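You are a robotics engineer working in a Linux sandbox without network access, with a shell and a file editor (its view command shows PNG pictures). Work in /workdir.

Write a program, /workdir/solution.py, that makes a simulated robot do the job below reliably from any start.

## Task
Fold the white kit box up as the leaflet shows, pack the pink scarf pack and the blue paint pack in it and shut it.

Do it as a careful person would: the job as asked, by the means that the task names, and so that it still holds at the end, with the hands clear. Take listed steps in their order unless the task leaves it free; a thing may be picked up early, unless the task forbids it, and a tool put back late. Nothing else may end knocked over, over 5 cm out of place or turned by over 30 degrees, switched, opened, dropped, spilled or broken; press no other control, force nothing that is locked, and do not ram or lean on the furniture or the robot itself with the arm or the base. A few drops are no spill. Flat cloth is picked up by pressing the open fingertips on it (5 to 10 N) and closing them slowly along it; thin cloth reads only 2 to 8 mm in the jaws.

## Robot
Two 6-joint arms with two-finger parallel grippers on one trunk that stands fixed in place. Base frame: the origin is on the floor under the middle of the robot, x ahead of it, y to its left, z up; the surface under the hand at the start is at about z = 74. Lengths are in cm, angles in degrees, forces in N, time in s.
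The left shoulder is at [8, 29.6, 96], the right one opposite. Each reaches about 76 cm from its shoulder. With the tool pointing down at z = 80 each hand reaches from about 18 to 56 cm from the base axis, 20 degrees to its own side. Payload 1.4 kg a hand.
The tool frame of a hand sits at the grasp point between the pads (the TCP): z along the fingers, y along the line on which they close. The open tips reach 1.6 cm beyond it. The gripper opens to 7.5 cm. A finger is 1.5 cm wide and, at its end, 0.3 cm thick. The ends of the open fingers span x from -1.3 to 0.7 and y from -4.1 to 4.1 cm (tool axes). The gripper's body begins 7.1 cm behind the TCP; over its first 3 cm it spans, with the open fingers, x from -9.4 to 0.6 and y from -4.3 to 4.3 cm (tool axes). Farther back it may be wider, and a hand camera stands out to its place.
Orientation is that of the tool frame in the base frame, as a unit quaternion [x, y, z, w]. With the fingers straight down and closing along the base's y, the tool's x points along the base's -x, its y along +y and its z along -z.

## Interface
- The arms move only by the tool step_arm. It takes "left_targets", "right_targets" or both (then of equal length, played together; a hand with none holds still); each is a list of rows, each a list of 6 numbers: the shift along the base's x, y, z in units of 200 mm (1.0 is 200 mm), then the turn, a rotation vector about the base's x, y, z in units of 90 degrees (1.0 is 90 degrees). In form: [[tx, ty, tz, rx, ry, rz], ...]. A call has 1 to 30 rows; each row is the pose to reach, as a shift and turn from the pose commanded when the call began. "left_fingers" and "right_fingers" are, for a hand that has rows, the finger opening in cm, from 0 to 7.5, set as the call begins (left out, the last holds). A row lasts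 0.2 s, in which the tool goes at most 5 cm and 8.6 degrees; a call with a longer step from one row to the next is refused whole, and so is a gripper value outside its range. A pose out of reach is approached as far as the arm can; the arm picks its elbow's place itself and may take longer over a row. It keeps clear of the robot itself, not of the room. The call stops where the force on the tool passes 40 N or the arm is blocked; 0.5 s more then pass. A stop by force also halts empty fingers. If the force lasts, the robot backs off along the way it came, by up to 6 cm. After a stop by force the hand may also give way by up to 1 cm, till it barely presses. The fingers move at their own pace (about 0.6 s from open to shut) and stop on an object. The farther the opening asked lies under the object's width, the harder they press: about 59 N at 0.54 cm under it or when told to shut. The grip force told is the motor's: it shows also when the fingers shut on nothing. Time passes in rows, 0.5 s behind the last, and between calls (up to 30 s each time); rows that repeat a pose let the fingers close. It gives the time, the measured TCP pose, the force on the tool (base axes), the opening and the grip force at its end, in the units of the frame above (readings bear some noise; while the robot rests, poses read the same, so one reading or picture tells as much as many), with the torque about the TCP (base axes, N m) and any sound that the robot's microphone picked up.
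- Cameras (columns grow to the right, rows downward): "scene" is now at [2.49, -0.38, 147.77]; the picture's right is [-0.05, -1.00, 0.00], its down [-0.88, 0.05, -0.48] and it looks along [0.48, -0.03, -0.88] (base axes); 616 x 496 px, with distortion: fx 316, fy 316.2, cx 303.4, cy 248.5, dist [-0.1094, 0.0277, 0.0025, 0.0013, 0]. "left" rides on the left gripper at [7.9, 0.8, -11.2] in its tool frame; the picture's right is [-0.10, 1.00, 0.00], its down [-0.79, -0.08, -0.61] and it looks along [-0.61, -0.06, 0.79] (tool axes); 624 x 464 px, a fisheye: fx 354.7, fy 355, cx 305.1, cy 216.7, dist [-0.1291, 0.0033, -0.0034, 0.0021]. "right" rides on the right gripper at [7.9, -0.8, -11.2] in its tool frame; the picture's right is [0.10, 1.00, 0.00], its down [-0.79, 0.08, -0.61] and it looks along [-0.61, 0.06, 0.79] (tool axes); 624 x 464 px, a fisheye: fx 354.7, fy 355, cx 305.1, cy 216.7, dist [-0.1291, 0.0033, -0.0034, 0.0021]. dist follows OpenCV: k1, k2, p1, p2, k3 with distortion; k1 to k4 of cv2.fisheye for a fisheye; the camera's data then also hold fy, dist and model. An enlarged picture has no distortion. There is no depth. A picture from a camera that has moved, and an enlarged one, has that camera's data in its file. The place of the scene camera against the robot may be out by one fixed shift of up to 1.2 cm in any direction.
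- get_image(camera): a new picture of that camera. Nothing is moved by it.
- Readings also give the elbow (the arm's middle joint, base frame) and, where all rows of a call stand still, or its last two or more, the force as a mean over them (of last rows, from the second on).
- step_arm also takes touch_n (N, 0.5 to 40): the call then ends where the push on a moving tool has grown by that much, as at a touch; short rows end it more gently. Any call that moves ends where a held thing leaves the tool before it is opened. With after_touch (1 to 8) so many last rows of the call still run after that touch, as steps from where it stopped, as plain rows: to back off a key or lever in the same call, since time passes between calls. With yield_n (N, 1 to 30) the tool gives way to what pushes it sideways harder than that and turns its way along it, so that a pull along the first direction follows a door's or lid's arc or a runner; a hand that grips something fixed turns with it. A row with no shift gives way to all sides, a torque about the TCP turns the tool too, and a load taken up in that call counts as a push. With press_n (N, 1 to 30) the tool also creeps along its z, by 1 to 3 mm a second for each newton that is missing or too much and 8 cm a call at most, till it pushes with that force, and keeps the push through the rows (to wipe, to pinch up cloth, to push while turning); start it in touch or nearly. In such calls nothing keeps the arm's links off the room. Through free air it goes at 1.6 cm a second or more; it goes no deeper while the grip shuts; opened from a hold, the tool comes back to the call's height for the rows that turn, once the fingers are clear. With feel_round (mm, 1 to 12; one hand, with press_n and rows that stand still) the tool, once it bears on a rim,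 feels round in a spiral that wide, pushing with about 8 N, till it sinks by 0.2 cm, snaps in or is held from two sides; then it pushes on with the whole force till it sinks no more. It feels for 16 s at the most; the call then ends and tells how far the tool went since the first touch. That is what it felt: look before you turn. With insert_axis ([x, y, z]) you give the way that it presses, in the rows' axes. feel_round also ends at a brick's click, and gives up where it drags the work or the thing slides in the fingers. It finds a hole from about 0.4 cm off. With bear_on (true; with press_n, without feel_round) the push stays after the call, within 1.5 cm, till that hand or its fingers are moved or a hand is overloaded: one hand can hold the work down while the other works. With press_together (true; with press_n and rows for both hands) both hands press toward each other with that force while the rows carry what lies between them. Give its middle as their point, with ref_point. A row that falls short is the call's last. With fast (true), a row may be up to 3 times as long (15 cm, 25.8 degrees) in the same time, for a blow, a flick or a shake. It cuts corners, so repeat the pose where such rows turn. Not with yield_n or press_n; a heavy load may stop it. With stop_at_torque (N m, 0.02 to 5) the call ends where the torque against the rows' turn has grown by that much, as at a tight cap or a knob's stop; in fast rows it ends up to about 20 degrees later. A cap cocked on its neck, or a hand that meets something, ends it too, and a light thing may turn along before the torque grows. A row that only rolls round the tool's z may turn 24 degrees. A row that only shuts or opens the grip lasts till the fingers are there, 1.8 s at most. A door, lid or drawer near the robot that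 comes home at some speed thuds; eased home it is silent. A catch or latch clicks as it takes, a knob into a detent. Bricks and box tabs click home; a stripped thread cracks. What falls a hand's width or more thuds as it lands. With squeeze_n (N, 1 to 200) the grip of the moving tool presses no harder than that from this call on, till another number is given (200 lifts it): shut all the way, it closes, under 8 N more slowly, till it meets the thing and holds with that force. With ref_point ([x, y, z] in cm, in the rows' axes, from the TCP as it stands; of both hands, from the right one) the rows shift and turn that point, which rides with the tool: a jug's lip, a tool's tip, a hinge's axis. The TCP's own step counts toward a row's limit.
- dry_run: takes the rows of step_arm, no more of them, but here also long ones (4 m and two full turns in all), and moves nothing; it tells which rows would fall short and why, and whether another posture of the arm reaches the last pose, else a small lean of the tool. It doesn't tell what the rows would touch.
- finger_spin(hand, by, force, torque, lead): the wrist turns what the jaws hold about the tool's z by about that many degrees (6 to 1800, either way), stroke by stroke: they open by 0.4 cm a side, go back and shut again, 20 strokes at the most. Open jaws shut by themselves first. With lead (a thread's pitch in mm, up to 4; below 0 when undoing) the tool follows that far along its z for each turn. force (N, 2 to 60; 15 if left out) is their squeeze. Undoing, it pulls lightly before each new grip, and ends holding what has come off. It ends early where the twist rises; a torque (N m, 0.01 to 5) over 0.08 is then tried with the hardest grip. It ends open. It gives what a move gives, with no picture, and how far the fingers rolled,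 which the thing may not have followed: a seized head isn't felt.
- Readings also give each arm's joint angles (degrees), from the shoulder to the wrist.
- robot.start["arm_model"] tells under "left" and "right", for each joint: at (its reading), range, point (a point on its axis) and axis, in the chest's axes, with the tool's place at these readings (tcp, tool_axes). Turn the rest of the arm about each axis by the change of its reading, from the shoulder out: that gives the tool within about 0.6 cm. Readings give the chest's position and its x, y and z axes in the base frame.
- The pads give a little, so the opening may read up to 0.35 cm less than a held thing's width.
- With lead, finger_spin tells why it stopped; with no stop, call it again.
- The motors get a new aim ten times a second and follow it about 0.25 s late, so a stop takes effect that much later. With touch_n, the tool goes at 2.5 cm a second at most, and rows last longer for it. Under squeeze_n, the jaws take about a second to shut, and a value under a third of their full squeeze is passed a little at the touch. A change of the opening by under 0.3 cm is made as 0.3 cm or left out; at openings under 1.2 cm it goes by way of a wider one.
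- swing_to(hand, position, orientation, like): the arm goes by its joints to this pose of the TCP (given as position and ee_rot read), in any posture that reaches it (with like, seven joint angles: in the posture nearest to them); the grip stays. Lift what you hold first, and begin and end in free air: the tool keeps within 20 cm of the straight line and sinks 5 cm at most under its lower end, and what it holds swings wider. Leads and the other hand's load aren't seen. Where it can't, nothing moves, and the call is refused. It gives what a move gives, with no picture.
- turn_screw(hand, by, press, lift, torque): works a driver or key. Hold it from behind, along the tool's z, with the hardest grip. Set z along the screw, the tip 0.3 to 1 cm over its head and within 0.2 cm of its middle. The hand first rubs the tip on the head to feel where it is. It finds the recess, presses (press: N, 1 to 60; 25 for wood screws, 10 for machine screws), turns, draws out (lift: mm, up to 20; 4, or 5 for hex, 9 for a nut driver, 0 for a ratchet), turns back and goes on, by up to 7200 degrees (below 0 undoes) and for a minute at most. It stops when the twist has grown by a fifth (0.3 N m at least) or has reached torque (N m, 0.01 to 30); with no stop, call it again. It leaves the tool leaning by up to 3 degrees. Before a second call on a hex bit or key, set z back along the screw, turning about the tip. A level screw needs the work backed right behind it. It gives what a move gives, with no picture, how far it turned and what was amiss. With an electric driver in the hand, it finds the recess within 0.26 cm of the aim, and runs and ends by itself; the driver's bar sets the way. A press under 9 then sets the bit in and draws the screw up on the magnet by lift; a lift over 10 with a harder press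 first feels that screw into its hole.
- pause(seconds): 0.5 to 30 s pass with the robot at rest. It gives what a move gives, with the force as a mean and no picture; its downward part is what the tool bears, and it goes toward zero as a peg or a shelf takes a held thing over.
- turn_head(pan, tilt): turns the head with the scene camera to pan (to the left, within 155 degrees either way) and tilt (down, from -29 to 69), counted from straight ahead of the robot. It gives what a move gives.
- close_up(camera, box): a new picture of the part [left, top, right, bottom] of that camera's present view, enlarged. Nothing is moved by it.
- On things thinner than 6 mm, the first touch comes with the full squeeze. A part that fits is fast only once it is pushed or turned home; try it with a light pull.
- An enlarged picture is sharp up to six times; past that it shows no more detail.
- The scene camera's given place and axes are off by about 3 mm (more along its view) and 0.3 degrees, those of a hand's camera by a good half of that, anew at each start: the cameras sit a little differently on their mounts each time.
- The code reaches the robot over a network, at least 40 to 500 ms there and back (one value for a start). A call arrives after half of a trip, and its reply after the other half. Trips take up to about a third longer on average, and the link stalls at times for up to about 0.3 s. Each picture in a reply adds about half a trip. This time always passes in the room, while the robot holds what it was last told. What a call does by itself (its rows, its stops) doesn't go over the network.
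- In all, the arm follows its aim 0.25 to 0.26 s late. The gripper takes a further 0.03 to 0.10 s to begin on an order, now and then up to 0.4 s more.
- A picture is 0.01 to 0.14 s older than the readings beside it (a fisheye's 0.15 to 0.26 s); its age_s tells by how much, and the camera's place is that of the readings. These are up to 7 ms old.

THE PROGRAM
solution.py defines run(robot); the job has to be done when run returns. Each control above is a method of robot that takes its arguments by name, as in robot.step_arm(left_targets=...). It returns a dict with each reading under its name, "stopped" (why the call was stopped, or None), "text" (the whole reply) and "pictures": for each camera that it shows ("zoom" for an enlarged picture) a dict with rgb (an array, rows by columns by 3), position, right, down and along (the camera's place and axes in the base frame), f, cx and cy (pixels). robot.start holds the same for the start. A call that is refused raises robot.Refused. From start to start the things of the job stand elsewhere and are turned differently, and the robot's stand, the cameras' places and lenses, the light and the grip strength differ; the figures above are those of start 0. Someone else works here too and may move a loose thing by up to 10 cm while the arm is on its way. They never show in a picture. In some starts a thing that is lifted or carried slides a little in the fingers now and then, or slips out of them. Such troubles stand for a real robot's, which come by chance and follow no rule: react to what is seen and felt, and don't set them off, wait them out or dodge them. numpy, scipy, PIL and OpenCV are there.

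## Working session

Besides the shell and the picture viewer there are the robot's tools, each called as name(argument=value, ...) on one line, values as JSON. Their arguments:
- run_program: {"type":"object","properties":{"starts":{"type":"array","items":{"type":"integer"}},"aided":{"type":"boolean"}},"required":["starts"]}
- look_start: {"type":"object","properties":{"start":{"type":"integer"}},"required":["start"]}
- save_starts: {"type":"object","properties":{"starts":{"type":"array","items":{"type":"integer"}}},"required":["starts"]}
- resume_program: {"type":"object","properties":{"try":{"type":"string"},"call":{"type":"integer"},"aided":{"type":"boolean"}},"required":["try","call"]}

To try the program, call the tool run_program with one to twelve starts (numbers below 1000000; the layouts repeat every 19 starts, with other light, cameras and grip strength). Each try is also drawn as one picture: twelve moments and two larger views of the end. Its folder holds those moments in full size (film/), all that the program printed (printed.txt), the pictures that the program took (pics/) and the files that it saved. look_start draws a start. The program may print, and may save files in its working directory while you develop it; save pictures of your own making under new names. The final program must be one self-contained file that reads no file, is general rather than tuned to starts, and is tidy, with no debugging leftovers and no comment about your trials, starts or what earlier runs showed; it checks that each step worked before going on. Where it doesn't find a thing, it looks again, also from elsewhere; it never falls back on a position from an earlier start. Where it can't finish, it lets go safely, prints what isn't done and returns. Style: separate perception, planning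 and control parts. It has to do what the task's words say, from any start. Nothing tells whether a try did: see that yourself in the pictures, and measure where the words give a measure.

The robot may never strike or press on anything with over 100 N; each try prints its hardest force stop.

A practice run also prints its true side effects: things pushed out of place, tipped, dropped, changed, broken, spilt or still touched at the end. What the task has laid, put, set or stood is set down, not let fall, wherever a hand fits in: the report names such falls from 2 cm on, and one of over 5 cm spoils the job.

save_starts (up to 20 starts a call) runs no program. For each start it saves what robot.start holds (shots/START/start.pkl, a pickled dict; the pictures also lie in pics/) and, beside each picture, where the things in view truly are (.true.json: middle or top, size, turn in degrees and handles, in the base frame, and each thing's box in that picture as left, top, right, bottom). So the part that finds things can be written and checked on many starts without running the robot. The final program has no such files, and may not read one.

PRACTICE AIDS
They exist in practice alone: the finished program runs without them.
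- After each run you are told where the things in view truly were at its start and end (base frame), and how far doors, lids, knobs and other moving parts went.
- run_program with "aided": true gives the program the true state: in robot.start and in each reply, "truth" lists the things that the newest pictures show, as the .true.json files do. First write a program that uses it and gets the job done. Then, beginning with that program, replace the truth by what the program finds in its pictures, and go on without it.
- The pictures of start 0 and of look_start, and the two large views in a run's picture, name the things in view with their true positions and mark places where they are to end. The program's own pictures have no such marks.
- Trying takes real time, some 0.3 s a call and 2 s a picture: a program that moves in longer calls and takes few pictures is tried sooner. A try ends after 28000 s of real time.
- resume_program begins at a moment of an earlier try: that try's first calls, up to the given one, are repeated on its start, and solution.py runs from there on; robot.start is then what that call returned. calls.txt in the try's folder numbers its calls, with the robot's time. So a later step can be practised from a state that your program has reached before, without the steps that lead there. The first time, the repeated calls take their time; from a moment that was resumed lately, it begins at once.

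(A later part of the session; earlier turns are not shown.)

```bash
cd /workdir; sed -n 318,765p src/5_steps.py
```

```text
        hand.go(way.poses[-1])


# ----------------------------------------------------------------------------------- front wall

def ridge(wall):
    """The middle of the front wall's upper crease."""
    return np.array([HALF_DEPTH, 0, CARD / 2]) + WALL * rising(wall)


def front_edge(box):
    """The middle of the inner wall's free edge."""
    return ridge(box['front wall']) + 5.5 * rising(box['front wall'] + curl(box))


class FrontStep(HeldStep):
    """A step on the front wall, with the base held down."""

    def spots(self, box):
        return list(itertools.product((0, -2, -4), (-5, -2, 2, 5)))

    def ways(self, scene, box):
        ways = []
        for flip, pitch in itertools.product((1, -1), range(-10, 26, 5)):
            straddle = Straddle(ridge(0)[:2], 0, 5.5, flip, pitch, 1.8)
            ways += [Way(hand, self.key_poses(straddle, box), .8 * abs(pitch), self.feet(straddle), straddle=straddle)
                     for hand in SIGN]
        return ways

    def pose(self, straddle, point, roll, force=NO_FORCE, opening=0.):
        return pushing(straddle.pose(point[0] - straddle.origin[0], point[2], roll, 0, opening), force)

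    def doubts(self, box):
        return [front_states()]


class RaiseFront(FrontStep):
    """Sweeps the front wall up by its far edge, and goes on till the inner wall lies over the box."""
    OPENING, RADIUS, TOP = 3., 3.2, 172

    def __str__(self):
        return 'raise the front wall'

    def feet(self, straddle):
        return straddle.feet()

    def low(self, straddle, u, height, force=NO_FORCE):
        return self.pose(straddle, np.array([u, 0, height]), -27, force, -self.OPENING)

    def sweep(self, straddle, wall, slope, effort=1.):
        """The outer fingertip behind the inner wall, which points this far round from u."""
        point = ridge(wall) + self.RADIUS * rising(slope) + CARD / 2 * rising(slope - 90)
        force = CREASE / (self.RADIUS + WALL * max(cos(slope - wall) - .2, 0)) * rising(slope + 90)
        return self.pose(straddle, point, np.interp(slope, (70, 125), (-27, 0)), effort * force, -self.OPENING)

    def key_poses(self, straddle, box):
        return [self.low(straddle, 16.6, 0), self.low(straddle, 19.7, 0), self.low(straddle, 19.7, 4), self.sweep(straddle, 55, 80),
                self.sweep(straddle, 90, self.TOP), raised(self.sweep(straddle, 45, 80, 0), 4)]

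    def folds(self, box):
        return front_angles([48], [42])[0]

    def work(self, hand, way, box):
        straddle, (far, _, height) = way.straddle, front_edge(box)
        height = max(height - 2.2, 0)
        hand.approach(self.low(straddle, far + .9, height + 4), self.OPENING)
        hand.go(self.low(straddle, far + .9, height + 1), step=2.5)
        hand.go(self.low(straddle, far + .9, height), step=.5, wait=1)
        if height < .1:
            hand.go(self.low(straddle, far + .9, 0, -4 * Z), step=1)
        hand.go(self.low(straddle, far - 2.2, height, -3 * Z * (height < .1)), step=.7, wait=1)
        bend = max(curl(box), 15) + 12
        hand.go([self.sweep(straddle, wall, wall + bend) for wall in np.linspace(box['front wall'], 90, 10)[1:]]
                + [self.sweep(straddle, 90, slope) for slope in np.linspace(90 + bend, self.TOP, 5)[1:]], step=1.3)
        hand.dwell(4)
        hand.go([self.sweep(straddle, *angles, 0) for angles in ((90, 135), (70, 108), (45, 80))], step=2)
        hand.go(way.poses[-1])


class RollFront(FrontStep):
    """Rolls the inner wall over the ears, clamps it there and draws it down till its tabs click into the base."""
    RADIUS, PUSH = 4.2, 9
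    CURLED, ROLLED = 75, 140

    def __str__(self):
        return 'roll the front wall over'

    def feet(self, straddle):
        return [np.zeros(3), HALF_DEPTH * X]

    def touch(self, straddle, wall, slope, effort=0., gap=0., opening=6.):
        """The inner fingertip on the inner wall, which points this far round from u."""
        normal = rising(slope - 90)
        point = (ridge(wall) + WALL_TOP * rising(min(slope, wall + 90)) + (self.RADIUS - WALL_TOP) * rising(slope)
                 + (CARD / 2 + gap) * normal)
        force = np.interp(slope, (160, 200), (0, 3)) * rising(slope) - np.interp(slope, (110, 160, 195), (2.5, 5, self.PUSH)) * normal
        return self.pose(straddle, point, np.interp(slope, (100, 170), (-18, 0)), effort * force, opening + .3)

    def behind(self, straddle, wall, opening, gap=0., force=NO_FORCE):
        """The outer fingertip on the front wall's outer face, the inner one higher."""
        return self.pose(straddle, ridge(wall) + [CARD / 2 + gap, 0, -1.1], -20, force, -opening)

    def clamp(self, straddle, height, lean=0.):
        return self.pose(straddle, np.array([7.8, 0, height]), lean)

    def standing(self, box):
        return curl(box) < self.CURLED or box['front wall'] + curl(box) < 115

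    def above(self, straddle, box):
        """The pose from which the hand comes down, outside an inner wall that overhangs."""
        start = self.start(straddle, box)
        return start._replace(point=start.point + 4 * rising(min(box['front wall'] + curl(box) - 10, 90)))

    def start(self, straddle, box):
        wall = box['front wall']
        if self.standing(box):
            return self.touch(straddle, wall, wall + curl(box), gap=1.2)
        return self.behind(straddle, wall, 7.4, .6) if curl(box) < self.ROLLED else self.clamp(straddle, 4)

    def key_poses(self, straddle, box):
        return [self.start(straddle, box), self.above(straddle, box), self.touch(straddle, 90, 180),
                self.clamp(straddle, 9), self.clamp(straddle, 2.2)]

    def folds(self, box):
        return LOCKED

    def roll(self, hand, straddle, box):
        """Brings the front wall upright, by the inner wall while that stands up, and the inner wall down."""
        wall, slope, standing = box['front wall'], box['front wall'] + curl(box), self.standing(box)
        hand.approach(self.above(straddle, box), 6 if standing else 7.4)
        hand.go(self.start(straddle, box), step=2)
        if standing:
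            upright = slope + 92 - wall
            hand.go([self.touch(straddle, wall + (90 - wall) * k, slope + (upright - slope) * k, k) for k in (0, .3, .6, 1)]
                    + [self.touch(straddle, 90, angle, 1) for angle in np.linspace(upright, 195, 5)[1:]], step=1.5)
        elif curl(box) < self.ROLLED:
            hand.go([self.behind(straddle, angle, 7.4, 0, -2 * X) for angle in np.linspace(wall, 90, 4)[1:]], step=1.5)
            hand.go(self.behind(straddle, 90, 4.4, 0, -2 * X), 4.4, wait=2)
        else:
            return
        for slope, spare in ((205, .8), (218, .6), (230, .3), (242, 0)):
            opening = 8.6 + (spare if standing else -.5) - self.touch(straddle, 90, slope).point[0]
            pose = self.touch(straddle, 90, slope, 1, opening=opening)
            hand.go(pose if standing else pushing(pose, pose.force * Z - X), opening, step=1, squeeze_n=12)

    def work(self, hand, way, box):
        straddle = way.straddle
        self.roll(hand, straddle, box)
        height = hand.tip()[2] - straddle.corner
        for squeeze, rise, lean, wait in ((12, 0, 0, 4), (30, 0, 0, 3), (200, .2, -3, 3)) + ((200, .5, -9, 4), (200, .2, 0, 4)) * 3:
            hand.go(self.clamp(straddle, height + rise, lean), 0, squeeze_n=squeeze, wait=wait)
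            if hand.opening() < 1.1 and squeeze > 30:
                break
        hand.expect_grip(.5, 1.2)
        hand.go(self.clamp(straddle, height), 0)
        for push in (10, 16, 21, 26, 30):
            if hand.arms.clicks() < TABS:
                hand.go(pushing(self.clamp(straddle, height), 3 * X - push * Z), 0, squeeze_n=10, step=1, wait=2)
        hand.go(self.clamp(straddle, hand.tip()[2]), 0, step=1)
        hand.go(self.clamp(straddle, hand.tip()[2]), 5, wait=3)
        hand.go(self.clamp(straddle, 9))


class LockFront(Step):
    """Presses the top of the rolled front wall, so that its tabs sit right home in the base."""

    def __str__(self):
        return "press the front wall's tabs home"

    def ways(self, scene, box):
        ways = []
        for hand, v, sideways, yaw, pitch in itertools.product(SIGN, (0, -3, 3), (0, -10, 10), range(0, 360, 30), (0, 10)):
            top = Pose(np.array([7.7, v, 5.65]), rot(X, sideways) @ down(yaw, pitch))
            ways.append(Way(hand, [top, raised(top, 4), pushing(top, -15 * Z)],
                            .3 * abs(v) + .3 * abs(sideways) + .4 * pitch + 7 * abs(sin(yaw)), top.point, 0))
        return ways

    def outcome(self, progress):
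        return progress._replace(box=progress.box.folded(LOCKED), locked=True, tries=progress.tries + Counter([str(self)]))

    def doubts(self, box):
        return [front_states()]

    def perform(self, eyes, way):
        hand, (top, above, _) = Hand(eyes, way.hand, eyes.scene.box), way.poses
        hand.approach(above, 0)
        hand.go(raised(top, -.6), step=1, wait=1)
        for push in (6, 13, 20, 27, 33):
            if push <= 20 or eyes.arms.clicks() < TABS:
                hand.go(pushing(raised(top, -.4), -push * Z), step=1, wait=1)
        hand.go([top, above], step=1.5)


# ---------------------------------------------------------------------------------------- packs

class PutPack(Step):
    """Takes a pack by its long sides and sets it down in the box."""
    HALVES = ([(u, 0, 90) for u in (-3.4, -3.1, -2.8)], [(u, 0, 90) for u in (2.2, 2.5, 2.8, 3.1)],
              [(-.5, v, 0) for v in (3.2, 3.6, 4)], [(-.5, -v, 0) for v in (3.2, 3.6, 4)])
    HEIGHT = 6.5

    def __init__(self, name):
        self.pack = name

    def __str__(self):
        return f'pack the {self.pack}'

    def grasp(self, pack, flip, pitch, offset):
        return in_world(pack, Pose(offset * heading(flip) + (pack.floor + .45 + .7 * sin(abs(pitch))) * Z, down(flip, pitch)))

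    def grasps(self, scene, box):
        """The best grasps (cost, ease, hand, flip, pitch, offset) with which the pack can be taken where it lies."""
        pack, best = scene.packs[self.pack], []
        points = np.r_[box.rim(1.), scene.loose_points(self.pack)]
        for hand, flip in itertools.product(SIGN, (0, 180)):
            grasps = []
            for pitch, offset in itertools.product(range(-10, 36, 5), (0, -2.5, 2.5)):
                pose = self.grasp(pack, flip, pitch, offset)
                ease = scene.ease(hand, *stacked([pose, raised(pose, self.HEIGHT)])).min()
                if ease > FAIR and hand_gap(pose.point, pose.axes, self.spread(pack), points) > 0:
                    grasps.append((.25 * abs(pitch) + 2 * abs(offset), ease, hand, flip, pitch, offset))
            best += sorted(grasps, key=lambda grasp: grasp[0] - 2 * min(grasp[1], 12))[:5]
        return best

    def spread(self, pack):
        """The opening with which the fingers come down beside a pack."""
        return pack.size[1] + 1.2 if pack.floor else 7.4

    def ways(self, scene, box):
        ways, others = [], [pack for name, pack in scene.packed.items() if name != self.pack]
        points = np.concatenate([box.local(box.rim(1.))] + [pack.rim() - TABLE * Z for pack in others])
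        opening = PACK_SIZES[self.pack][1] + .8
        grasps = self.grasps(scene, box) if self.pack in scene.packs else []
        for (cost, ease, hand, *grasp), half, half_turn in itertools.product(grasps, self.HALVES, (0, 180)):
            slots = [Pack(self.pack, u, v, yaw + half_turn, CARD) for u, v, yaw in half]
            poses = [raised(self.grasp(slot, *grasp), -TABLE) for slot in slots if all(packs_apart(slot, other) for other in others)]
            gaps = [min(.4, hand_gap(pose.point, pose.axes, opening, points)) + .01 * norm(pose.point) for pose in poses]
            if max(gaps, default=-1) > 0:
                pose = poses[np.argmax(gaps)]
                ways.append(Way(hand, [pose, raised(pose, self.HEIGHT)], cost - 10 * max(gaps) + 3 * abs(sin(half[0][2])),
                                pose.point, opening, grasp=grasp, limit=ease))
        return ways

    def outcome(self, progress):
        return progress._replace(packed=progress.packed | {self.pack})

    def perform(self, eyes, way):
        scene, table = eyes.scene, Placed(0, 0, 0)
        pack, hand = scene.packs[self.pack], Hand(eyes, way.hand, table)
        grasp, width = raised(self.grasp(pack, *way.grasp), -TABLE), pack.size[1]
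        hand.travel(raised(grasp, self.HEIGHT), self.spread(pack))
        eyes.check_pack(way.hand, pack)
        hand.go(grasp, step=2)
        hand.go(grasp, 0, squeeze_n=10, wait=7)
        hand.expect_grip(width - .8, width + .5)
        scene.carried = pack
        try:
            hand.go(raised(grasp, self.HEIGHT), step=2)
            hand.frame = scene.box
            hand.approach(way.poses[1], None)
            hand.expect_grip(width - .8, width + .5)
            hand.go(way.poses[0], step=1.5)
        except Retry:
            if hand.opening() > width - .8:
                hand.frame = table
                hand.travel(raised(grasp, self.HEIGHT))
                hand.go(grasp, step=1.5)
            raise
        finally:
            scene.carried = None
        hand.grip(way.opening)
        hand.go(raised(way.poses[0], self.HEIGHT), step=2)


class DrawPack(Step):
    """Draws a pack, with shut fingertips pressed on it: to where it is easier to grasp, or off some needed points."""
    PUSH, DRAG, RADIUS = 5, 2, 6.5

    def __init__(self, name, needed=None):
        self.pack, self.needed = name, needed

    def __str__(self):
        return f'draw the {self.pack} ' + ('nearer' if self.needed is None else 'aside')

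    def room(self, centres, points):
        """Room between a pack at these places, however it is turned, and the points."""
        return cKDTree(points[:, :2]).query(centres[..., :2])[0] - self.RADIUS

    def handiness(self, scene, centres, yaws):
        """How easily a pack could be grasped at these places."""
        best = np.full(len(centres), -99.)
        for hand, flip, pitch in itertools.product(SIGN, (0, 180), (0, 10, 20)):
            axes = down(yaws + flip, pitch)
            ease = np.minimum(*(scene.ease(hand, centres + up * Z - axes @ TIP, axes) for up in (.6, 7)))
            best = np.maximum(best, np.minimum(ease, 16) - .2 * pitch)
        return best

    def shifts(self, scene, box, pack):
        """The best free straight paths for the pack, with their costs and how handy it lies after them."""
        shifts = np.array([far * heading(bearing) for far, bearing in itertools.product(range(4, 25, 2), range(0, 360, 10))])
        stops = pack.origin + shifts[:, None] * np.linspace(0, 1, 6)[:, None]
        room = np.minimum(self.room(stops, np.r_[box.rim(), scene.loose_points(self.pack)]), -outside(scene.table, stops) - 5)
        if scene.leaflet:
            room = np.minimum(room, scene.leaflet.gap(stops) - self.RADIUS)
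        yaws = np.full(len(shifts), pack.yaw), atan(shifts[:, 1], shifts[:, 0])
        values = sum(self.handiness(scene, stops[:, -1], yaw) for yaw in yaws) / 2        # it may swing into line
        costs = .3 * norm(shifts) + 2 * np.maximum(0, 2 - room[:, -1])
        if self.needed is None:
            now = self.handiness(scene, pack.origin[None], yaws[0][:1])
            costs, useful = costs - values, (values > now + 3) & (now <= GOOD)
        else:
            useful = (self.room(stops[:, -1], self.needed) > 2) & (self.room(pack.origin, self.needed) < 2)
        usable = np.flatnonzero(useful & (room.min(1) >= np.minimum(room[:, 0] - .3, 0)))
        return [(shifts[k], costs[k], values[k]) for k in usable[np.argsort(costs[usable])][:12]]

    def ways(self, scene, box):
        ways, pack = [], scene.packs[self.pack]
        things = np.r_[box.rim(1.), scene.loose_points(self.pack)]
        for (shift, cost, value), hand, offset in itertools.product(self.shifts(scene, box, pack), SIGN, (-3.5, 0, 3.5)):
            start = pack.world([offset, 0, pack.size[2] + .3])
            behind = max(0, (pack.origin - start) @ unit(shift))
            for pitch, spin in itertools.product(range(0, 66, 8), (0, -45, 45, -90, 90)):
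                axes = down(atan(*(start - shoulder(hand))[1::-1]), pitch) @ rot(Z, spin)
                poses = [Pose(point, axes) for point in (start, start + 5 * Z, start + shift, start + shift + 5 * Z)]
                if (scene.ease(hand, *stacked(poses)).min() > FAIR
                        and hand_gap(np.linspace(start, start + shift, 4), axes, 0, things).min() > .8):
                    ways.append(Way(hand, [in_frame(box, pose) for pose in poses],
                                    2 * cost + .1 * pitch + .03 * abs(spin) + 3 * behind, opening=0,
                                    limit=30 if value > GOOD or self.needed is not None else FAIR + 1, shift=shift))
        return ways

    def rate(self, scene, box, ways, places):
        origins, turned = np.c_[places[:, :2], np.full(len(places), TABLE)], rot(Z, places[:, 2])
        rims, start = placed(origins, turned, box.local(box.rim()[::3])), scene.packs[self.pack].origin
        clear = {shift: self.room(rims, np.linspace(start, start + shift, 8)).min(1) > 1
                 for shift in {tuple(way.shift) for way in ways}}
        return np.reshape([way.limit * clear[tuple(way.shift)] for way in ways], (len(ways), len(places))).T

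    def perform(self, eyes, way):
        hand, (start, above, goal, over) = Hand(eyes, way.hand, eyes.scene.box), way.poses
        hand.travel(above, 0)
        eyes.check_pack(way.hand, eyes.scene.packs[self.pack])
        hand.go(raised(start, .3), step=2)
        hand.go(pushing(start, -self.PUSH * Z), step=.7)
        force = self.DRAG * unit(goal.point - start.point) - self.PUSH * Z
        hand.go([Pose(point, start.axes, force) for point in np.linspace(start.point, goal.point, 6)], step=1.5)
        hand.go([goal, over], step=1.5)


# ------------------------------------------------------------------------------------------ lid

def on_lid(wall, lid, along, inside=0.):
    """The point so far along the lid from its crease and so far in from its middle plane."""
    slope = 180 - wall - lid
    return (np.array([-HALF_DEPTH, 0, CARD / 2]) + WALL * rising(180 - wall) + along * rising(slope)
            + inside * rising(slope - 90))


class Fork:
    """Poses of a hand astride the locked front wall; leaning outward, its inner finger is a ramp for the flap."""

    def __init__(self, flip, pitch, v):
        self.flip, self.pitch, self.v = flip, pitch, v

    def clamp(self, force=NO_FORCE):
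        return Pose(np.array([7.81, self.v, 3.4]), leaning(0, self.flip, self.pitch), force)

    def opening(self, lean):
        return (1.05 + .9 * sin(lean)) / cos(lean)

    def ramp(self, lean, force=NO_FORCE):
        axes = leaning(-lean, self.flip, self.pitch)
        return Pose(np.array([7.35, self.v, 5.36]) - .9 * rising(90 - lean), axes, force,
                    TIP - self.flip * self.opening(lean) / 2 * Y)

    def take(self, hand):
        hand.approach(raised(self.clamp(), 5), 3.2)
        hand.go(self.clamp(), step=2)
        hand.grip(0, 50, 6)
        hand.expect_grip(.5, 1.4)
        hand.go(self.clamp(-6 * Z), step=1)


class LidStep(Step):
    """A step on the lid, with the other hand on the front wall."""

    def ways(self, scene, box):
        return [Way(hand, self.key_poses(box, flip, pitch, v), .5 * abs(pitch) + .5 * abs(v), self.feet(v), 1,
                    flip=flip, pitch=pitch, v=v)
                for hand, flip, pitch, v in itertools.product(SIGN, (1, -1), (-10, 0, 10, 20, 30), (0, -3, 3))]

    def roles(self, scene, box, hand):
        forks = [Fork(*setting) for setting in itertools.product((1, -1), (-10, 0, 10, 20), (0, -2, 2, -4, 4))]
        ways = [Way(hand, self.fork_poses(fork), .7 * abs(fork.pitch) + .5 * abs(fork.v), 8 * X, 2, fork=fork) for fork in forks]
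        return [(spare_box(ways, box, carried_by('front wall') + carried_by('back wall') + FRONT_EARS), slice(None))]

    def doubts(self, box):
        return [[{'back wall': wall, 'lid': lid} for wall in range(0, 96, 5) for lid in range(-4, 97, 5)], angles_of('flap')]


class RaiseLid(LidStep):
    """Lifts the lid by its flap, so that a finger fits behind it."""
    TOP = 66

    def __str__(self):
        return 'raise the lid'

    def feet(self, v):
        return [np.zeros(3)]

    def carry(self, flip, pitch, v, angle, pull=0.):
        axes = leaning(-.22 * angle, flip, pitch)
        return Pose(on_lid(.6 * angle, .4 * angle, LID) + v * Y - 1.5 * axes[:, 2], axes, pull * rising(180 - .9 * angle))

    def key_poses(self, box, flip, pitch, v):
        poses = [self.carry(flip, pitch, v, angle) for angle in (0, 24, self.TOP)]
        return [poses[0], raised(poses[0], 5), raised(poses[1], 5), poses[2]]

    def fork_poses(self, fork):
        return [raised(fork.clamp(), 5)] + [fork.clamp()] * 3

    def folds(self, box):
        return {'back wall': 14, 'lid': 2}

    def perform(self, eyes, way):
        box, fork = eyes.scene.box, way.helpers[0].fork
        holder, hand = Hand(eyes, OTHER[way.hand], box), Hand(eyes, way.hand, box)

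        def carry(angle, pull=0.):
            return self.carry(way.flip, way.pitch, way.v, angle, pull)

        start = box['back wall'] + box['lid']
        astride = Pose(on_lid(box['back wall'], box['lid'], LID) + [-.65, way.v, 1.55], carry(0).axes)
        fork.take(holder)
        hand.approach(raised(astride, 5.3), 4)
        hand.go(astride, step=2)
        hand.go(carry(start), 0, squeeze_n=30, wait=6)
        hand.expect_grip(.1, .8)
        hand.go([carry(angle, 3) for angle in np.linspace(start, self.TOP, 7)[1:]], step=2)
        hand.dwell()
        hand.go([carry(angle) for angle in np.linspace(self.TOP, 24, 5)[1:]], step=2)
        hand.grip(3)
        hand.go(drawn_back(carry(24), 5), step=2)
        hand.park()
        holder.go(fork.clamp(), 3, wait=2)
        holder.go(raised(fork.clamp(), 5))
```

```bash
cd /workdir; cat src/4_control.py
```

```text
# ====================================================================================== control

class Arms:
    """Moves the hands along true poses, allowing for the arms' errors and their softness."""

    def __init__(self, robot, scene):
        self.robot, self.scene, self.reading = robot, scene, robot.start
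        self.command = {hand: self.read(hand) for hand in SIGN}
        self.parked, self.adrift = dict.fromkeys(SIGN, False), set()
        self.heard = ''

    def call(self, control, **arguments):
        reply = getattr(self.robot, control)(**arguments)
        if 'left_position' in reply:
            self.reading = reply
        self.heard += ' '.join(line for line in reply['text'].splitlines() if line.startswith('heard'))
        return reply

    def clicks(self):
        return self.heard.count('click')

    def read(self, hand):
        return (np.array(self.reading[f'{hand}_position'], float),
                Rotation.from_quat(self.reading[f'{hand}_ee_rot']).as_matrix())

    def joints(self, hand):
        return inverse(hand, *self.read(hand))

    def opening(self, hand):
        return self.reading[f'{hand}_gripper_width']

    def pose(self, hand):
        """Where the middle of the fingertips truly is."""
        tcp, axes = self.scene.errors[hand].true_pose(self.joints(hand))
        return Pose(tcp + axes @ TIP, axes)

    def aim(self, hand, pose):
        """The pose to command so that the hand takes this true pose and exerts its force."""
        q = self.scene.errors[hand].joints_for(pose.point - pose.axes @ pose.at, pose.axes)
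        if joint_margin(q) < -3:
            raise Retry('a pose is out of reach')
        return forward(hand, np.clip(give(hand, q, pose.force, pose.at)[0], JOINT_MIN + .5, JOINT_MAX - .5))[:2]

    def rows(self, paths, step, swing):
        """Cuts the hands' paths into rows of at most so many cm and degrees."""
        paths = {hand: [self.command[hand]] + path for hand, path in paths.items()}
        rows = {hand: [] for hand in paths}
        for k in range(1, len(next(iter(paths.values())))):
            moves = {hand: (path[k][0] - path[k - 1][0], turn_vector(path[k][1] @ path[k - 1][1].T))
                     for hand, path in paths.items()}
            count = int(max(max(norm(shift) / step, norm(spin) / swing) for shift, spin in moves.values()) + .9999)
            for (hand, (shift, spin)), share in itertools.product(moves.items(), np.linspace(0, 1, max(count, 1) + 1)[1:]):
                rows[hand].append((paths[hand][k - 1][0] + share * shift, turn(share * spin) @ paths[hand][k - 1][1]))
        return rows

    def play(self, paths, openings=None, step=4., swing=8., wait=0, **options):
        """Plays commanded poses for one or both hands; `wait` rows more let the fingers close."""
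        rows = {hand: path + path[-1:] * wait for hand, path in self.rows(paths, step, swing).items()}
        fingers = {f'{hand}_fingers': float(np.clip(opening, 0, 7.5))
                   for hand, opening in (openings or {}).items() if opening is not None}
        self.parked.update(dict.fromkeys(paths, False))
        for first in range(0, len(next(iter(rows.values()))), 20):
            targets = {f'{hand}_targets': [
                np.r_[(tcp - self.command[hand][0]) / 20, turn_vector(axes @ self.command[hand][1].T) / 90].tolist()
                for tcp, axes in path[first:first + 20]] for hand, path in rows.items()}
            reply = self.call('step_arm', **targets, **fingers, **options)
            short = [hand for hand in SIGN if reply['stopped'] or f'{hand} hand out of reach' in reply['text']]
            self.command.update({hand: path[first:first + 20][-1] for hand, path in rows.items()})
            self.command.update({hand: self.read(hand) for hand in short})
            if short:
                self.adrift.update(short)
                for hand in short:
                    with suppress(self.robot.Refused):
                        self.settle(hand)
                return reply['stopped'] or 'out of reach'
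        return None

    def move(self, paths, openings=None, frame=None, **options):
        """Moves hands along lists of true poses, given in a frame or else in the base frame."""
        paths = {hand: [self.aim(hand, in_world(frame, pose) if frame else pose) for pose in path]
                 for hand, path in paths.items()}
        holding = {hand: [self.command[hand]] for hand in SIGN if hand not in paths and not self.parked[hand]}
        stop = self.play(paths, openings, **options)
        for _ in range(2):
            if stop and 'left the' in stop and not self.scene.carried:        # a panel has turned in the fingers
                if holding:
                    self.play(holding, step=2)
                lead = next(iter(paths))
                tcp, axes = self.command[lead]
                nearest = int(np.argmin([norm(p - tcp) + norm(turn_vector(a @ axes.T)) / 10 for p, a in paths[lead]]))
                stop = self.play({hand: path[nearest:] for hand, path in paths.items()}, openings, **options)
        if stop and (stop != 'out of reach' or any(
                norm(self.command[hand][0] - path[-1][0]) > 1.5 for hand, path in paths.items())):
            raise Retry(stop)

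    def grip(self, hand, opening, squeeze=200, wait=2):
        self.play({hand: [self.command[hand]]}, {hand: opening}, wait=wait, squeeze_n=squeeze)

    def relax(self, hand):
        """Stops pressing."""
        self.play({hand: [self.read(hand)]}, step=1)

    def travel(self, hand, pose, opening=None, least_room=-.3):
        """Takes a hand through free air to a true pose."""
        goal = inverse(hand, *self.aim(hand, pose))
        start = np.clip(inverse(hand, *self.command[hand]), JOINT_MIN, JOINT_MAX)
        other = balls(forward(OTHER[hand], self.joints(OTHER[hand])))
        width = self.opening(hand) if opening is None else opening
        path, room = self.scene.route(hand, start, goal, width, other, self.scene.carried)
        if room < least_room:
            raise Retry('no clear path')
        stop = self.play({hand: list(zip(*forward(hand, path)[:2]))}, {hand: opening}, step=4.8, swing=8.4)
        if stop and (stop != 'out of reach' or norm(self.command[hand][0] - forward(hand, goal).tcp) > 1.5):
            raise Retry(stop)

    def park(self, hand):
        """Parks a hand; after a stop, when the command is known only roughly, it is given anew as a whole pose."""
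        if not self.parked[hand]:
            self.travel(hand, PARK[hand], least_room=-2.5)
            self.parked[hand] = True
        if hand in self.adrift:
            self.settle(hand)

    def settle(self, hand):
        """Gives a hand's command anew as a whole pose, since after a stop it is known only roughly."""
        tcp, axes = self.command[hand]
        self.call('swing_to', hand=hand, position=tcp.tolist(), orientation=Rotation.from_matrix(axes).as_quat().tolist(),
                  like=self.reading[f'{hand}_joint angles'])
        self.adrift.remove(hand)

    def withdraw(self, hand):
        """Lets go, stands the hand as upright as can be about its fingertips, lifts it and parks it."""
        if not self.parked[hand]:
            self.relax(hand)
            if .08 < self.opening(hand) < 6:
                self.grip(hand, self.opening(hand) + 2.5)
            point, axes = self.pose(hand)[:2]
            upright = unit(np.cross(axes[:, 2], -Z)) * np.degrees(np.arccos(np.clip(-axes[2, 2], -1, 1)))
            for rise, share in itertools.product((8, 5, 3), (1, .7, .4, 0)):
                poses = [Pose(point + up * Z, turn(share * upright) @ axes) for up in (1.5, rise)]
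                if point[2] + rise < TABLE + 14 and self.scene.ease(hand, *stacked(poses)).min() > 0:
                    self.play({hand: [self.aim(hand, pose) for pose in poses]}, step=1.5, swing=6)
                    break
        self.park(hand)


class Eyes:
    """Takes pictures and keeps the scene up to date."""
    HEAD_POSES = ((-8, 62), (-30, 58), (15, 58))

    def __init__(self, arms):
        self.arms, self.scene = arms, arms.scene
        self.correction, self.white, self.wide = np.zeros(6), {}, None

    def view(self, picture, camera='scene'):
        if camera != 'scene':
            view = View(picture, white=self.white.get(camera))
        else:
            shadows = np.concatenate([arm_shadow(hand, self.arms.joints(hand)) for hand in SIGN])
            view = View(picture, shadows, self.white.get(camera))
            view.shift(self.correction, view.position)
        self.white.setdefault(camera, view.white)
        return view

    def whole(self):
        self.wide = self.view(self.arms.call('get_image', camera='scene')['pictures']['scene'])
        return self.wide

    def zoom(self, points, margin=3.):
        """An enlarged scene picture that holds these points."""
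        points = points[points[:, 0] > min(CHEST_FRONT + 2, points[:, 0].max() - 5)]
        pixels = self.wide.project(np.r_[points + margin * heading(45) * 1.4, points - margin * heading(45) * 1.4])
        size = np.array(self.wide.table.shape[::-1])
        half = size / 2 * np.clip((np.ptp(pixels, axis=0) / size).max(), 1 / 6, 1)
        middle = np.clip((pixels.min(0) + pixels.max(0)) / 2, half, size - half)
        window = [int(k) for k in np.r_[middle - half, middle + half]]
        return self.view(self.arms.call('close_up', camera='scene', box=window)['pictures']['zoom'])

    def from_hand(self, hand):
        """A picture from a hand's camera, placed where that camera truly is."""
        view = self.view(self.arms.call('get_image', camera=hand)['pictures'][hand], hand)
        (tcp, axes), error, true = self.arms.read(hand), self.scene.errors[hand], self.arms.pose(hand)
        true_tcp, true_axes = true.point + true.axes @ (error.camera_shift - TIP), true.axes @ error.camera_turn
        view.shift(np.r_[true_tcp - tcp, turn_vector(true_axes @ axes.T)], tcp)
        return view, true_tcp, true_axes

    def search_box(self, box, yaws, panels=None):
        """Seeks a box folded like this one all over the table, judging by these panels."""
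        top = TopView(self.whole())
        table = self.scene.table or top.borders([])
        if table is None:
            return None
        places, best = search_box(top, table, box, yaws), None
        for _ in range(2):
            fits = [fit_box(top.view, place, (), (2, 1.5, 1, .6), panels) for place in places]
            best = max(fits, key=lambda fit: certainty(top.view, fit, panels))
            places = [best] + [box.at(best.x + x, best.y + y, best.yaw + yaw)
                               for x, y, yaw in itertools.product((-2, 2), (-1.5, 1.5), (-5, 5))]
        return best if certainty(top.view, best, panels) > .25 else None

    def survey(self):
        """Finds the blank, the table, the leaflet and the packs, and the scene camera's own error."""
        scene = self.scene
        for pan, tilt in self.HEAD_POSES:
            self.arms.call('turn_head', pan=pan, tilt=tilt)
            scene.box = self.search_box(Box(0, 0, 0), range(-180, 180, 4))
            if scene.box:
                break
        else:
            raise Trouble('the blank was not found')
        view = self.zoom(scene.box.rim())
        for reaches in ((1, .6), (.4, .3), (.2, .2)):
            scene.box = fit_box(view, scene.box, reaches=reaches)
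            motion, scene.box = fit_scene_camera(view, scene.box, self.correction, reaches[-1])
            self.correction = self.correction + motion
        self.look_round()

    def look_round(self):
        """Finds the table's borders, the leaflet and the packs that are not packed yet."""
        scene, top = self.scene, TopView(self.whole())
        if scene.table is None:
            scene.table = top.borders(scene.box.outlines())
        scene.leaflet = find_leaflet(top, scene.table, scene.box) or scene.leaflet
        for name in set(PACK_SIZES) - set(scene.packed):
            scene.packs.pop(name, None)
            pack, _ = find_pack(top.view, name)
            if pack:
                scene.packs[name] = pack

    def calibrate(self, hand):
        """Learns an arm's errors from its camera's pictures of the blank."""
        arms, scene, sightings = self.arms, self.scene, []
        picture, (tcp, axes) = arms.call('get_image', camera=hand)['pictures'][hand], arms.read(hand)
        camera = (np.array(picture['position']) - tcp) @ axes, np.array(picture['along']) @ axes
        for pose in scene.viewpoints(hand, camera, 14):
            try:
                arms.travel(hand, pose, 7.5)
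            except Retry:
                continue
            view, tcp, axes = self.from_hand(hand)
            sighting = sight_hand(view, scene.box, arms.joints(hand), tcp, axes, 3 if len(sightings) > 2 else 7.5)
            if sighting:
                sightings.append(sighting)
            if sighting and len(sightings) in (1, 3, 7):
                scene.errors[hand], _ = fit_arm(hand, sightings)
        arms.park(hand)
        if len(sightings) < 7:
            return False
        scene.errors[hand], misfits = fit_arm(hand, sightings)
        return np.median(misfits) < 5

    def relocate(self, box, steady):
        """Finds the box's place by these panels, near where it was or else anywhere."""
        def closely(box):
            view = self.zoom(box.rim())
            found = fit_box(view, box, reaches=(1.5, 1, .6, .3), panels=steady)
            return certainty(view, found, steady), view, found

        sightings = [closely(box)]
        for pan, tilt in self.HEAD_POSES[1:] + self.HEAD_POSES[:1]:
            if sightings[0][0] < .8:
                other = self.search_box(box, np.arange(box.yaw - 60, box.yaw + 61, 4), steady)
                sightings += [closely(other)] if other else []
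            sureness, view, found = max(sightings, key=lambda sighting: sighting[0])
            if sureness > .35:
                return view, found
            self.arms.call('turn_head', pan=pan, tilt=tilt)
        raise Trouble('the box was lost from sight')

    def look(self, box, doubts=()):
        """Measures the box, expected to be like this one; doubts are lists of angles among which to search."""
        scene = self.scene
        moved = {k for candidates in doubts for name in candidates[0] for k in carried_by(name)}
        view, box = self.relocate(box, [k for k in range(len(NAMES)) if k not in moved])
        for candidates in doubts:
            box = scan_creases(view, box, candidates)
        free = [name for name in NAMES[1:] if not (scene.locked and name in LOCKED)]
        box = fit_box(view, box, free, (.4, .3, .2))
        for name in free:
            share, count = match(view, box, [NAMES.index(name)])
            if share < .3 and count > 10 and name not in ('wall top', 'inner wall'):
                box = fit_box(view, scan_creases(view, box, angles_of(name), margin=6), [name], (.3, .2))
        scene.box = box

    def check_box(self, hand):
        """Makes sure that the box is still where it was seen."""
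        box = self.scene.box
        view = self.zoom(box.rim())
        if match(view, box)[1] < 60:
            view = self.from_hand(hand)[0]
        found = fit_box(view, box, reaches=(.5, .3))
        share, count = match(view, found)
        if count > 25 and (share < .45 or norm(found.rim() - box.rim()).mean() > .45):
            raise Retry('the box has been moved')

    def check_pack(self, hand, pack):
        """Makes sure that a pack under a hand is still where it was seen."""
        if not shows_pack(self.from_hand(hand)[0], pack):
            raise Retry(f'the {pack.name} has been moved')

    def look_at_packs(self):
        """Finds the packs, and tells those that lie well in the box from those that are loose."""
        scene, found = self.scene, {}
        for name in PACK_SIZES:
            for pan, tilt in self.HEAD_POSES[1:] + self.HEAD_POSES[:1]:
                pack, _ = find_pack(self.whole(), name)
                if pack:
                    break
                self.arms.call('turn_head', pan=pan, tilt=tilt)
            else:
                raise Trouble(f'the {name} was not found')
            inside = abs(scene.box.local(pack.origin)[:2]).max() < HALF_DEPTH
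            found[name] = find_pack(self.zoom(pack.corners()), name, CARD * inside)[0] or pack
        stowed = [Pack(name, *scene.box.local(pack.origin)[:2], pack.yaw - scene.box.yaw, pack.floor) for name, pack in found.items()]
        stowed = [pack for pack in stowed if well_packed(pack, slack=.6)]
        scene.packed = {pack.name: pack for pack in stowed if len(stowed) == len(found) or in_one_half(pack)}
        scene.packs = {name: pack for name, pack in found.items() if name not in scene.packed}


class Hand:
    """One hand at work in a frame."""

    def __init__(self, eyes, name, frame):
        self.eyes, self.arms, self.name, self.frame = eyes, eyes.arms, name, frame

    def opening(self):
        return self.arms.opening(self.name)

    def tip(self):
        return self.frame.local(self.arms.pose(self.name).point)

    def travel(self, pose, opening=None):
        self.arms.travel(self.name, in_world(self.frame, pose), opening)

    def approach(self, pose, opening):
        """Comes to a pose over the box and, unless the other hand holds it, looks whether the box is still there."""
        self.travel(pose, opening)
        if self.arms.parked[OTHER[self.name]]:
            self.eyes.check_box(self.name)

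    def go(self, poses, opening=None, **options):
        self.arms.move({self.name: [poses] if isinstance(poses, Pose) else poses}, {self.name: opening},
                       self.frame, **options)

    def grip(self, opening, squeeze=200, wait=2):
        self.arms.grip(self.name, opening, squeeze, wait)

    def expect_grip(self, least, most):
        if self.opening() > most:
            self.dwell(1)
        if not least <= self.opening() <= most:
            raise Retry(f'the {self.name} fingers read {self.opening():.2f} cm')

    def dwell(self, seconds=8):
        """Holds a crease bent, so that it takes more of the bend."""
        self.arms.call('pause', seconds=seconds)

    def park(self):
        self.arms.park(self.name)
```

```bash
cd /workdir; cat src/3_planning.py
```

```text
# ===================================================================================== planning

NO_FORCE = np.zeros(3)
# A pose puts the tool's point `at` on `point`; `force` is what the hand is to exert there.
Pose = namedtuple('Pose', 'point axes force at', defaults=(NO_FORCE, TIP))
PARK = {hand: Pose(np.array([28, 38. * sign, 98]), down(0, 10), at=np.zeros(3)) for hand, sign in SIGN.items()}
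GOOD, FAIR = 8, 3.5        # ease of a pose: degrees to a joint's end, or eighths of a cm to an obstacle


def in_world(frame, pose):
    return Pose(frame.world(pose.point), frame.axes @ pose.axes, frame.axes @ pose.force, pose.at)


def in_frame(frame, pose):
    return Pose(frame.local(pose.point), frame.axes.T @ pose.axes, frame.axes.T @ pose.force, pose.at)


def raised(pose, height):
    return pose._replace(point=pose.point + height * Z)


def drawn_back(pose, distance):
    return pose._replace(point=pose.point - distance * pose.axes[:, 2])


def pushing(pose, force):
    return pose._replace(force=force)


def centred(pose):
    """The same pose, with its force borne by both fingertips."""
    return Pose(pose.point + pose.axes @ (TIP - pose.at), pose.axes, pose.force)


def stacked(poses):
    """TCP places and axes of a list of poses."""
    return np.array([pose.point - pose.axes @ pose.at for pose in poses]), np.array([pose.axes for pose in poses])


class Way:
    """One way of doing a step: a hand, its key poses in the box frame and the points that must lie on the table."""

    def __init__(self, hand, poses, cost=0., feet=(), opening=7.5, **settings):
        self.hand, self.poses, self.cost, self.opening = hand, poses, cost, opening
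        self.feet = np.reshape(feet, (-1, 3))
        self.helpers, self.limit = [], 30.           # the limit caps the ease that the poses alone would give
        self.path = np.zeros((0, 3))                 # the places through which it takes the box
        vars(self).update(settings)

    def needed(self, box):
        """Points that the hand and the box pass through."""
        tips = box.world([pose.point for pose in self.poses])
        return np.concatenate([tips + step for step in 3 * heading(np.arange(0, 360, 90))]
                              + [box.at(*place).rim() for place in self.path])

    def resembles(self, other):
        these, those = self.poses[-1], other.poses[-1]
        return self.hand == other.hand and norm(these.point - those.point) < 2 and abs(these.axes - those.axes).max() < .2


class Scene:
    """What is known of the table, the things on it and the arms' errors."""

    def __init__(self):
        self.table = self.box = self.leaflet = self.carried = None
        self.packs, self.packed = {}, {}           # still loose; packed, and given in the box's frame
        self.locked = False                        # the front wall's tabs have clicked home
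        self.errors = {hand: ArmError(hand) for hand in SIGN}
        self.failures = []                         # steps and ways that have failed with the box in its present place

    def without(self, names):
        """This scene with some of the loose packs taken away."""
        scene = copy.copy(self)
        scene.packs = {name: pack for name, pack in self.packs.items() if name not in names}
        return scene

    def loose_points(self, but=None):
        return np.concatenate([np.zeros((0, 3))] + [pack.rim() for name, pack in self.packs.items() if name != but])

    def joints(self, hand, tcp, axes):
        """Roughly the joint readings at these true poses."""
        return inverse(hand, tcp - self.errors[hand].shift, axes) - self.errors[hand].offset

    def ease(self, hand, tcp, axes, forces=NO_FORCE):
        """How far poses are from the joints' ends, the trunk, the table, the leaflet and being too soft."""
        q = self.joints(hand, tcp, axes)
        ease = np.array(joint_margin(q))
        within = ease > 0
        chain = forward(hand, q[within])
        centres = cover(chain)
        gap = fixture_gap(chain, centres)
        if self.leaflet:
            centres = centres + (tcp[within] - chain.tcp)[:, None]
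            gap = np.minimum(gap, (self.leaflet.gap(centres) - COVER_RADII).min(-1))
        ease[within] = np.minimum(ease[within], 8 * gap)
        if forces.any():
            command, lag = give(hand, q[within], forces[within])
            ease[within] = np.minimum.reduce([ease[within], GOOD + 3 + MOST_LAG - lag, 8 * trunk_gap(cover(forward(hand, command)))])
        return ease

    def rate(self, ways, places):
        """The ease of each way (columns) with the box at each place (rows of x, y, yaw)."""
        origins, turned = np.c_[places[:, :2], np.full(len(places), TABLE)], rot(Z, places[:, 2])
        ratings = np.tile([float(way.limit) for way in ways], (len(places), 1))
        for column, way in enumerate(ways):
            if len(way.feet):
                ratings[:, column] = np.minimum(way.limit, -8 * outside(self.table, placed(origins, turned, way.feet)).max(1))
        for hand, key in itertools.product(SIGN, range(max((len(way.poses) for way in ways), default=0))):
            columns = np.flatnonzero([way.hand == hand and key < len(way.poses) for way in ways])
            rows, picks = np.nonzero(ratings[:, columns] > 0)
            if len(rows):
                poses = [ways[column].poses[key] for column in columns]
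                (tcp, axes), forces = stacked(poses), np.array([pose.force for pose in poses])
                ease = self.ease(hand, origins[rows] + dot(turned[rows], tcp[picks, None]), turned[rows] @ axes[picks],
                                 dot(turned[rows], forces[picks, None]))
                ratings[rows, columns[picks]] = np.minimum(ratings[rows, columns[picks]], ease)
        return ratings

    def way_balls(self, ways, box):
        """The arm's balls at each key pose of these ways of one hand."""
        tcp, axes = stacked([pose for way in ways for pose in way.poses])
        q = self.errors[ways[0].hand].joints_for(box.world(tcp), box.axes @ axes)
        return balls(forward(ways[0].hand, q.reshape(len(ways), -1, 6)))

    def ranked(self, ways, box, least):
        """The ways that are easy enough with the box there, best first."""
        ease = self.rate(ways, np.array([[box.x, box.y, box.yaw]]))[0]
        for way, value in zip(ways, ease):
            way.ease = value
        return sorted((way for way in ways if way.ease >= least),
                      key=lambda way: way.cost - 2 * min(way.ease, 12) - .4 * min(way.ease, 25))

    def promising(self, step, ways, box):
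        """Makes the ways dearer that have failed once with the box there, and drops those that have failed twice."""
        failed = [way for name, way in self.failures if name == str(step) and box is self.box]
        faults = [sum(map(way.resembles, failed)) for way in ways]
        for way, count in zip(ways, faults):
            way.cost += 6 * count
        return [way for way, count in zip(ways, faults) if count < 2]

    def choose(self, step, box, least):
        """The best way of doing a step with the box there, with the other hand's parts in it; None if there is none."""
        loose, roles = self.loose_points(step.pack), {}

        def helper(way, batches, keys):
            taken = self.way_balls([way], box)[:, keys]
            for batch, wanted in batches:
                apart = np.flatnonzero(arm_gap(wanted, taken).min(1) > 1.5 + least / 8)
                if len(apart):
                    return batch[apart[0]]
            return None

        def batched(ways):
            ways = self.ranked(ways, box, least)[:900]
            return [(ways[k:k + 60], self.way_balls(ways[k:k + 60], box)) for k in range(0, len(ways), 60)]

        for way in self.ranked(self.promising(step, step.ways(self, box), box), box, least)[:20]:
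            tcp, axes = stacked([in_world(box, pose) for pose in way.poses])
            if hand_gap(tcp + axes @ TIP, axes, way.opening, loose).min() < .6:
                continue
            other = OTHER[way.hand]
            if other not in roles:
                roles[other] = [(batched(ways), keys) for ways, keys in step.roles(self, box, other)]
            way.helpers = [helper(way, *role) for role in roles[other]]
            if all(way.helpers):
                return way
        return None

    def room(self, box, places):
        """How far the box at these places keeps from the leaflet, the packs, the trunk and the table's border."""
        origins, turned = np.c_[places[:, :2], np.full(len(places), TABLE)], rot(Z, places[:, 2])
        rim = placed(origins, turned, box.local(box.rim()[::2]))
        middle = placed(origins, turned, np.array([[-6., 0, 0], [2, 0, 0]]))
        gaps = [-outside(self.table, middle).max(1) - 3, np.hypot(rim[..., 0], rim[..., 1]).min(1) - 13,
                np.maximum(rim[..., 0] - CHEST_FRONT, TABLE + 1.2 - rim[..., 2] + 2).min(1)]
        if self.leaflet:
            gaps.append(self.leaflet.gap(rim).min(1))
        for pack in self.packs.values():
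            beside = abs(pack.local(rim)[..., :2]) - pack.size[:2] / 2
            gaps.append(np.minimum(beside.max(-1).min(1), norm((origins - pack.origin)[:, :2]) - 12))
        return np.min(gaps, 0)

    def open_places(self, box):
        """Places to which the box can be slid in a straight line."""
        here = np.array([box.x, box.y, box.yaw])
        grid = np.array(list(itertools.product(range(24, 58, 2), range(-24, 26, 2), range(-60, 61, 6))), float)
        grid[:, 2] += box.yaw
        allowed = min(self.room(box, here[None])[0] - .2, .7)
        for share, least in ((1, 1.5), (.5, allowed), (.25, allowed), (.75, allowed), (.1, allowed)):
            parts = np.array_split(here + (grid - here) * share, len(grid) // 500 + 1)
            grid = grid[np.concatenate([self.room(box, part) for part in parts]) > least]
        return grid

    def better_place(self, agenda, slide, least):
        """A place for the box that allows the first of these (step, box) pairs and as many more as can be."""
        box = self.box
        places, here = self.open_places(box), np.array([box.x, box.y, box.yaw])
        grips = self.ranked(slide.ways(self, box), box, least)
        places = places[norm((places - here) * [1, 1, .3]) > 3]
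        places = places[self.rate(grips, places).max(1, initial=0) >= least]
        merit, count = np.zeros(len(places)), np.zeros(len(places))
        alive = np.arange(len(places))
        for number, (step, state) in enumerate(agenda):
            nowhere = state.at(-999, 0, 0)
            ways = step.ways(self, nowhere)
            ease = step.rate(self, nowhere, ways, places[alive])
            value = np.where(ease >= least + 1, np.minimum(ease, 20) - [way.cost / 2 for way in ways], -99)
            value = value.max(1, initial=-99)
            alive, value = alive[value > -99], value[value > -99]
            merit[alive] += value
            count[alive] = number + 1
            if not len(alive):
                break
        corners = placed(places * [1, 1, 0], rot(Z, places[:, 2]), np.c_[PANELS['base'].outline, np.zeros(4)])
        effort = .15 * norm((places - here) * [1, 1, .3]) + 1.5 * np.maximum(outside(self.table, corners).max(1), 0)
        order = np.argsort(effort - 100 * count - merit / np.maximum(count, 1))
        tried = []
        for place in places[order[count[order] > 0]]:
            if len(tried) < 30 and all(norm((place - other) * [1, 1, .3]) > 2.5 for other in tried):
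                tried.append(place)
                way = slide.way_to(self, grips, place, least)
                if way and self.choose(agenda[0][0], box.at(*place), least):
                    return way
        return None

    def route(self, hand, start, goal, opening, other, load=None):
        """Joint angles along a clear path between two postures, and the least room on it."""
        count = int(np.clip(abs(goal - start).max() / 6, 3, 60))
        share = np.linspace(0, 1, count + 1)[1:, None]
        tcp, axes = forward(hand, start + (goal - start) * share)[:2]
        bows = np.array(list(itertools.product((0, 5, 10, -5), SIGN[hand] * np.array([0, 8, 16]), (0, 3, 7, 13))))
        tcp = tcp + bows[:, None] * np.sin(np.pi * share) ** .7
        q = inverse(hand, tcp, np.broadcast_to(axes, tcp.shape + (3,)))
        chain = forward(hand, q)
        true_tcp, true_axes = forward(hand, q + self.errors[hand].offset)[:2]
        true_tcp = true_tcp + self.errors[hand].shift
        tips, centres = true_tcp + true_axes @ TIP, cover(chain)
        gaps = [joint_margin(q) / 4 + .5, fixture_gap(chain, centres) + .5, arm_gap(balls(chain), other) - 1,
                tips[..., 2] - TABLE - 1]
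        if self.leaflet:
            gaps.append((self.leaflet.gap(centres + (true_tcp - chain.tcp)[..., None, :]) - COVER_RADII).min(-1) + .5)
        if self.box:
            things = np.r_[self.box.rim(1.), self.loose_points(load and load.name)]
            gaps.append(hand_gap(tips, true_axes, opening, things) + .5)
            if load and len(things):
                beside = norm((things - tips[..., None, :])[..., :2]) - load.size[0] / 2 - 3
                gaps.append(np.maximum(beside, tips[..., None, 2] - things[:, 2] - .2).min(-1) + 1)
        room = np.nan_to_num(np.min(gaps, 0), nan=-9)
        wanted = np.minimum(3, 1.2 + 12 * np.minimum(share, 1 - share)[:, 0])
        best = (np.minimum(room - wanted, 0)[:, :-1].min(1) - .01 * abs(bows).sum(1)).argmax()
        return q[best], room[best, :-1].min()

    def viewpoints(self, hand, camera, count):
        """Varied poses from which a hand's camera (its place and axis in the tool frame) sees much of the blank."""
        random = np.random.default_rng(0)
        tips = random.uniform([22, -30, TABLE + 9], [62, 28, TABLE + 17], (3000, 3))
        bearings = atan(*(tips - shoulder(hand))[:, 1::-1].T)
        angles = random.uniform([-20, -50, -100], [45, 50, 100], (3000, 3))
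        axes = down(bearings, angles[:, 0], angles[:, 1]) @ rot(Z, angles[:, 2])
        tcp = tips - axes @ TIP
        rays = unit(self.box.world(RIM[RIM_CUT][::3]) - (tcp + axes @ camera[0])[:, None])
        seen = (dot(rays, (axes @ camera[1])[:, None]) > cos(42)).mean(1)
        usable = (self.ease(hand, tcp, axes) > 14) & (seen > .3)
        if self.leaflet:
            usable &= self.leaflet.gap(placed(tcp, axes, HAND_COVER)).min(1) > 7
        tips, axes, q, seen = tips[usable], axes[usable], inverse(hand, tcp, axes)[usable], seen[usable]
        if len(q) < count:
            return []
        features = q * [2, 2, 1.5, 1, 1, .5]
        chosen = [int(seen.argmax())]
        while len(chosen) < count:
            chosen.append(int((norm(features[:, None] - features[chosen]).min(1) * np.sqrt(seen)).argmax()))
        tour = chosen[:1]
        while len(tour) < count:
            tour.append(min(set(chosen) - set(tour), key=lambda k: abs(q[k] - q[tour[-1]]).max()))
        return [Pose(tips[k], axes[k]) for k in tour]
```

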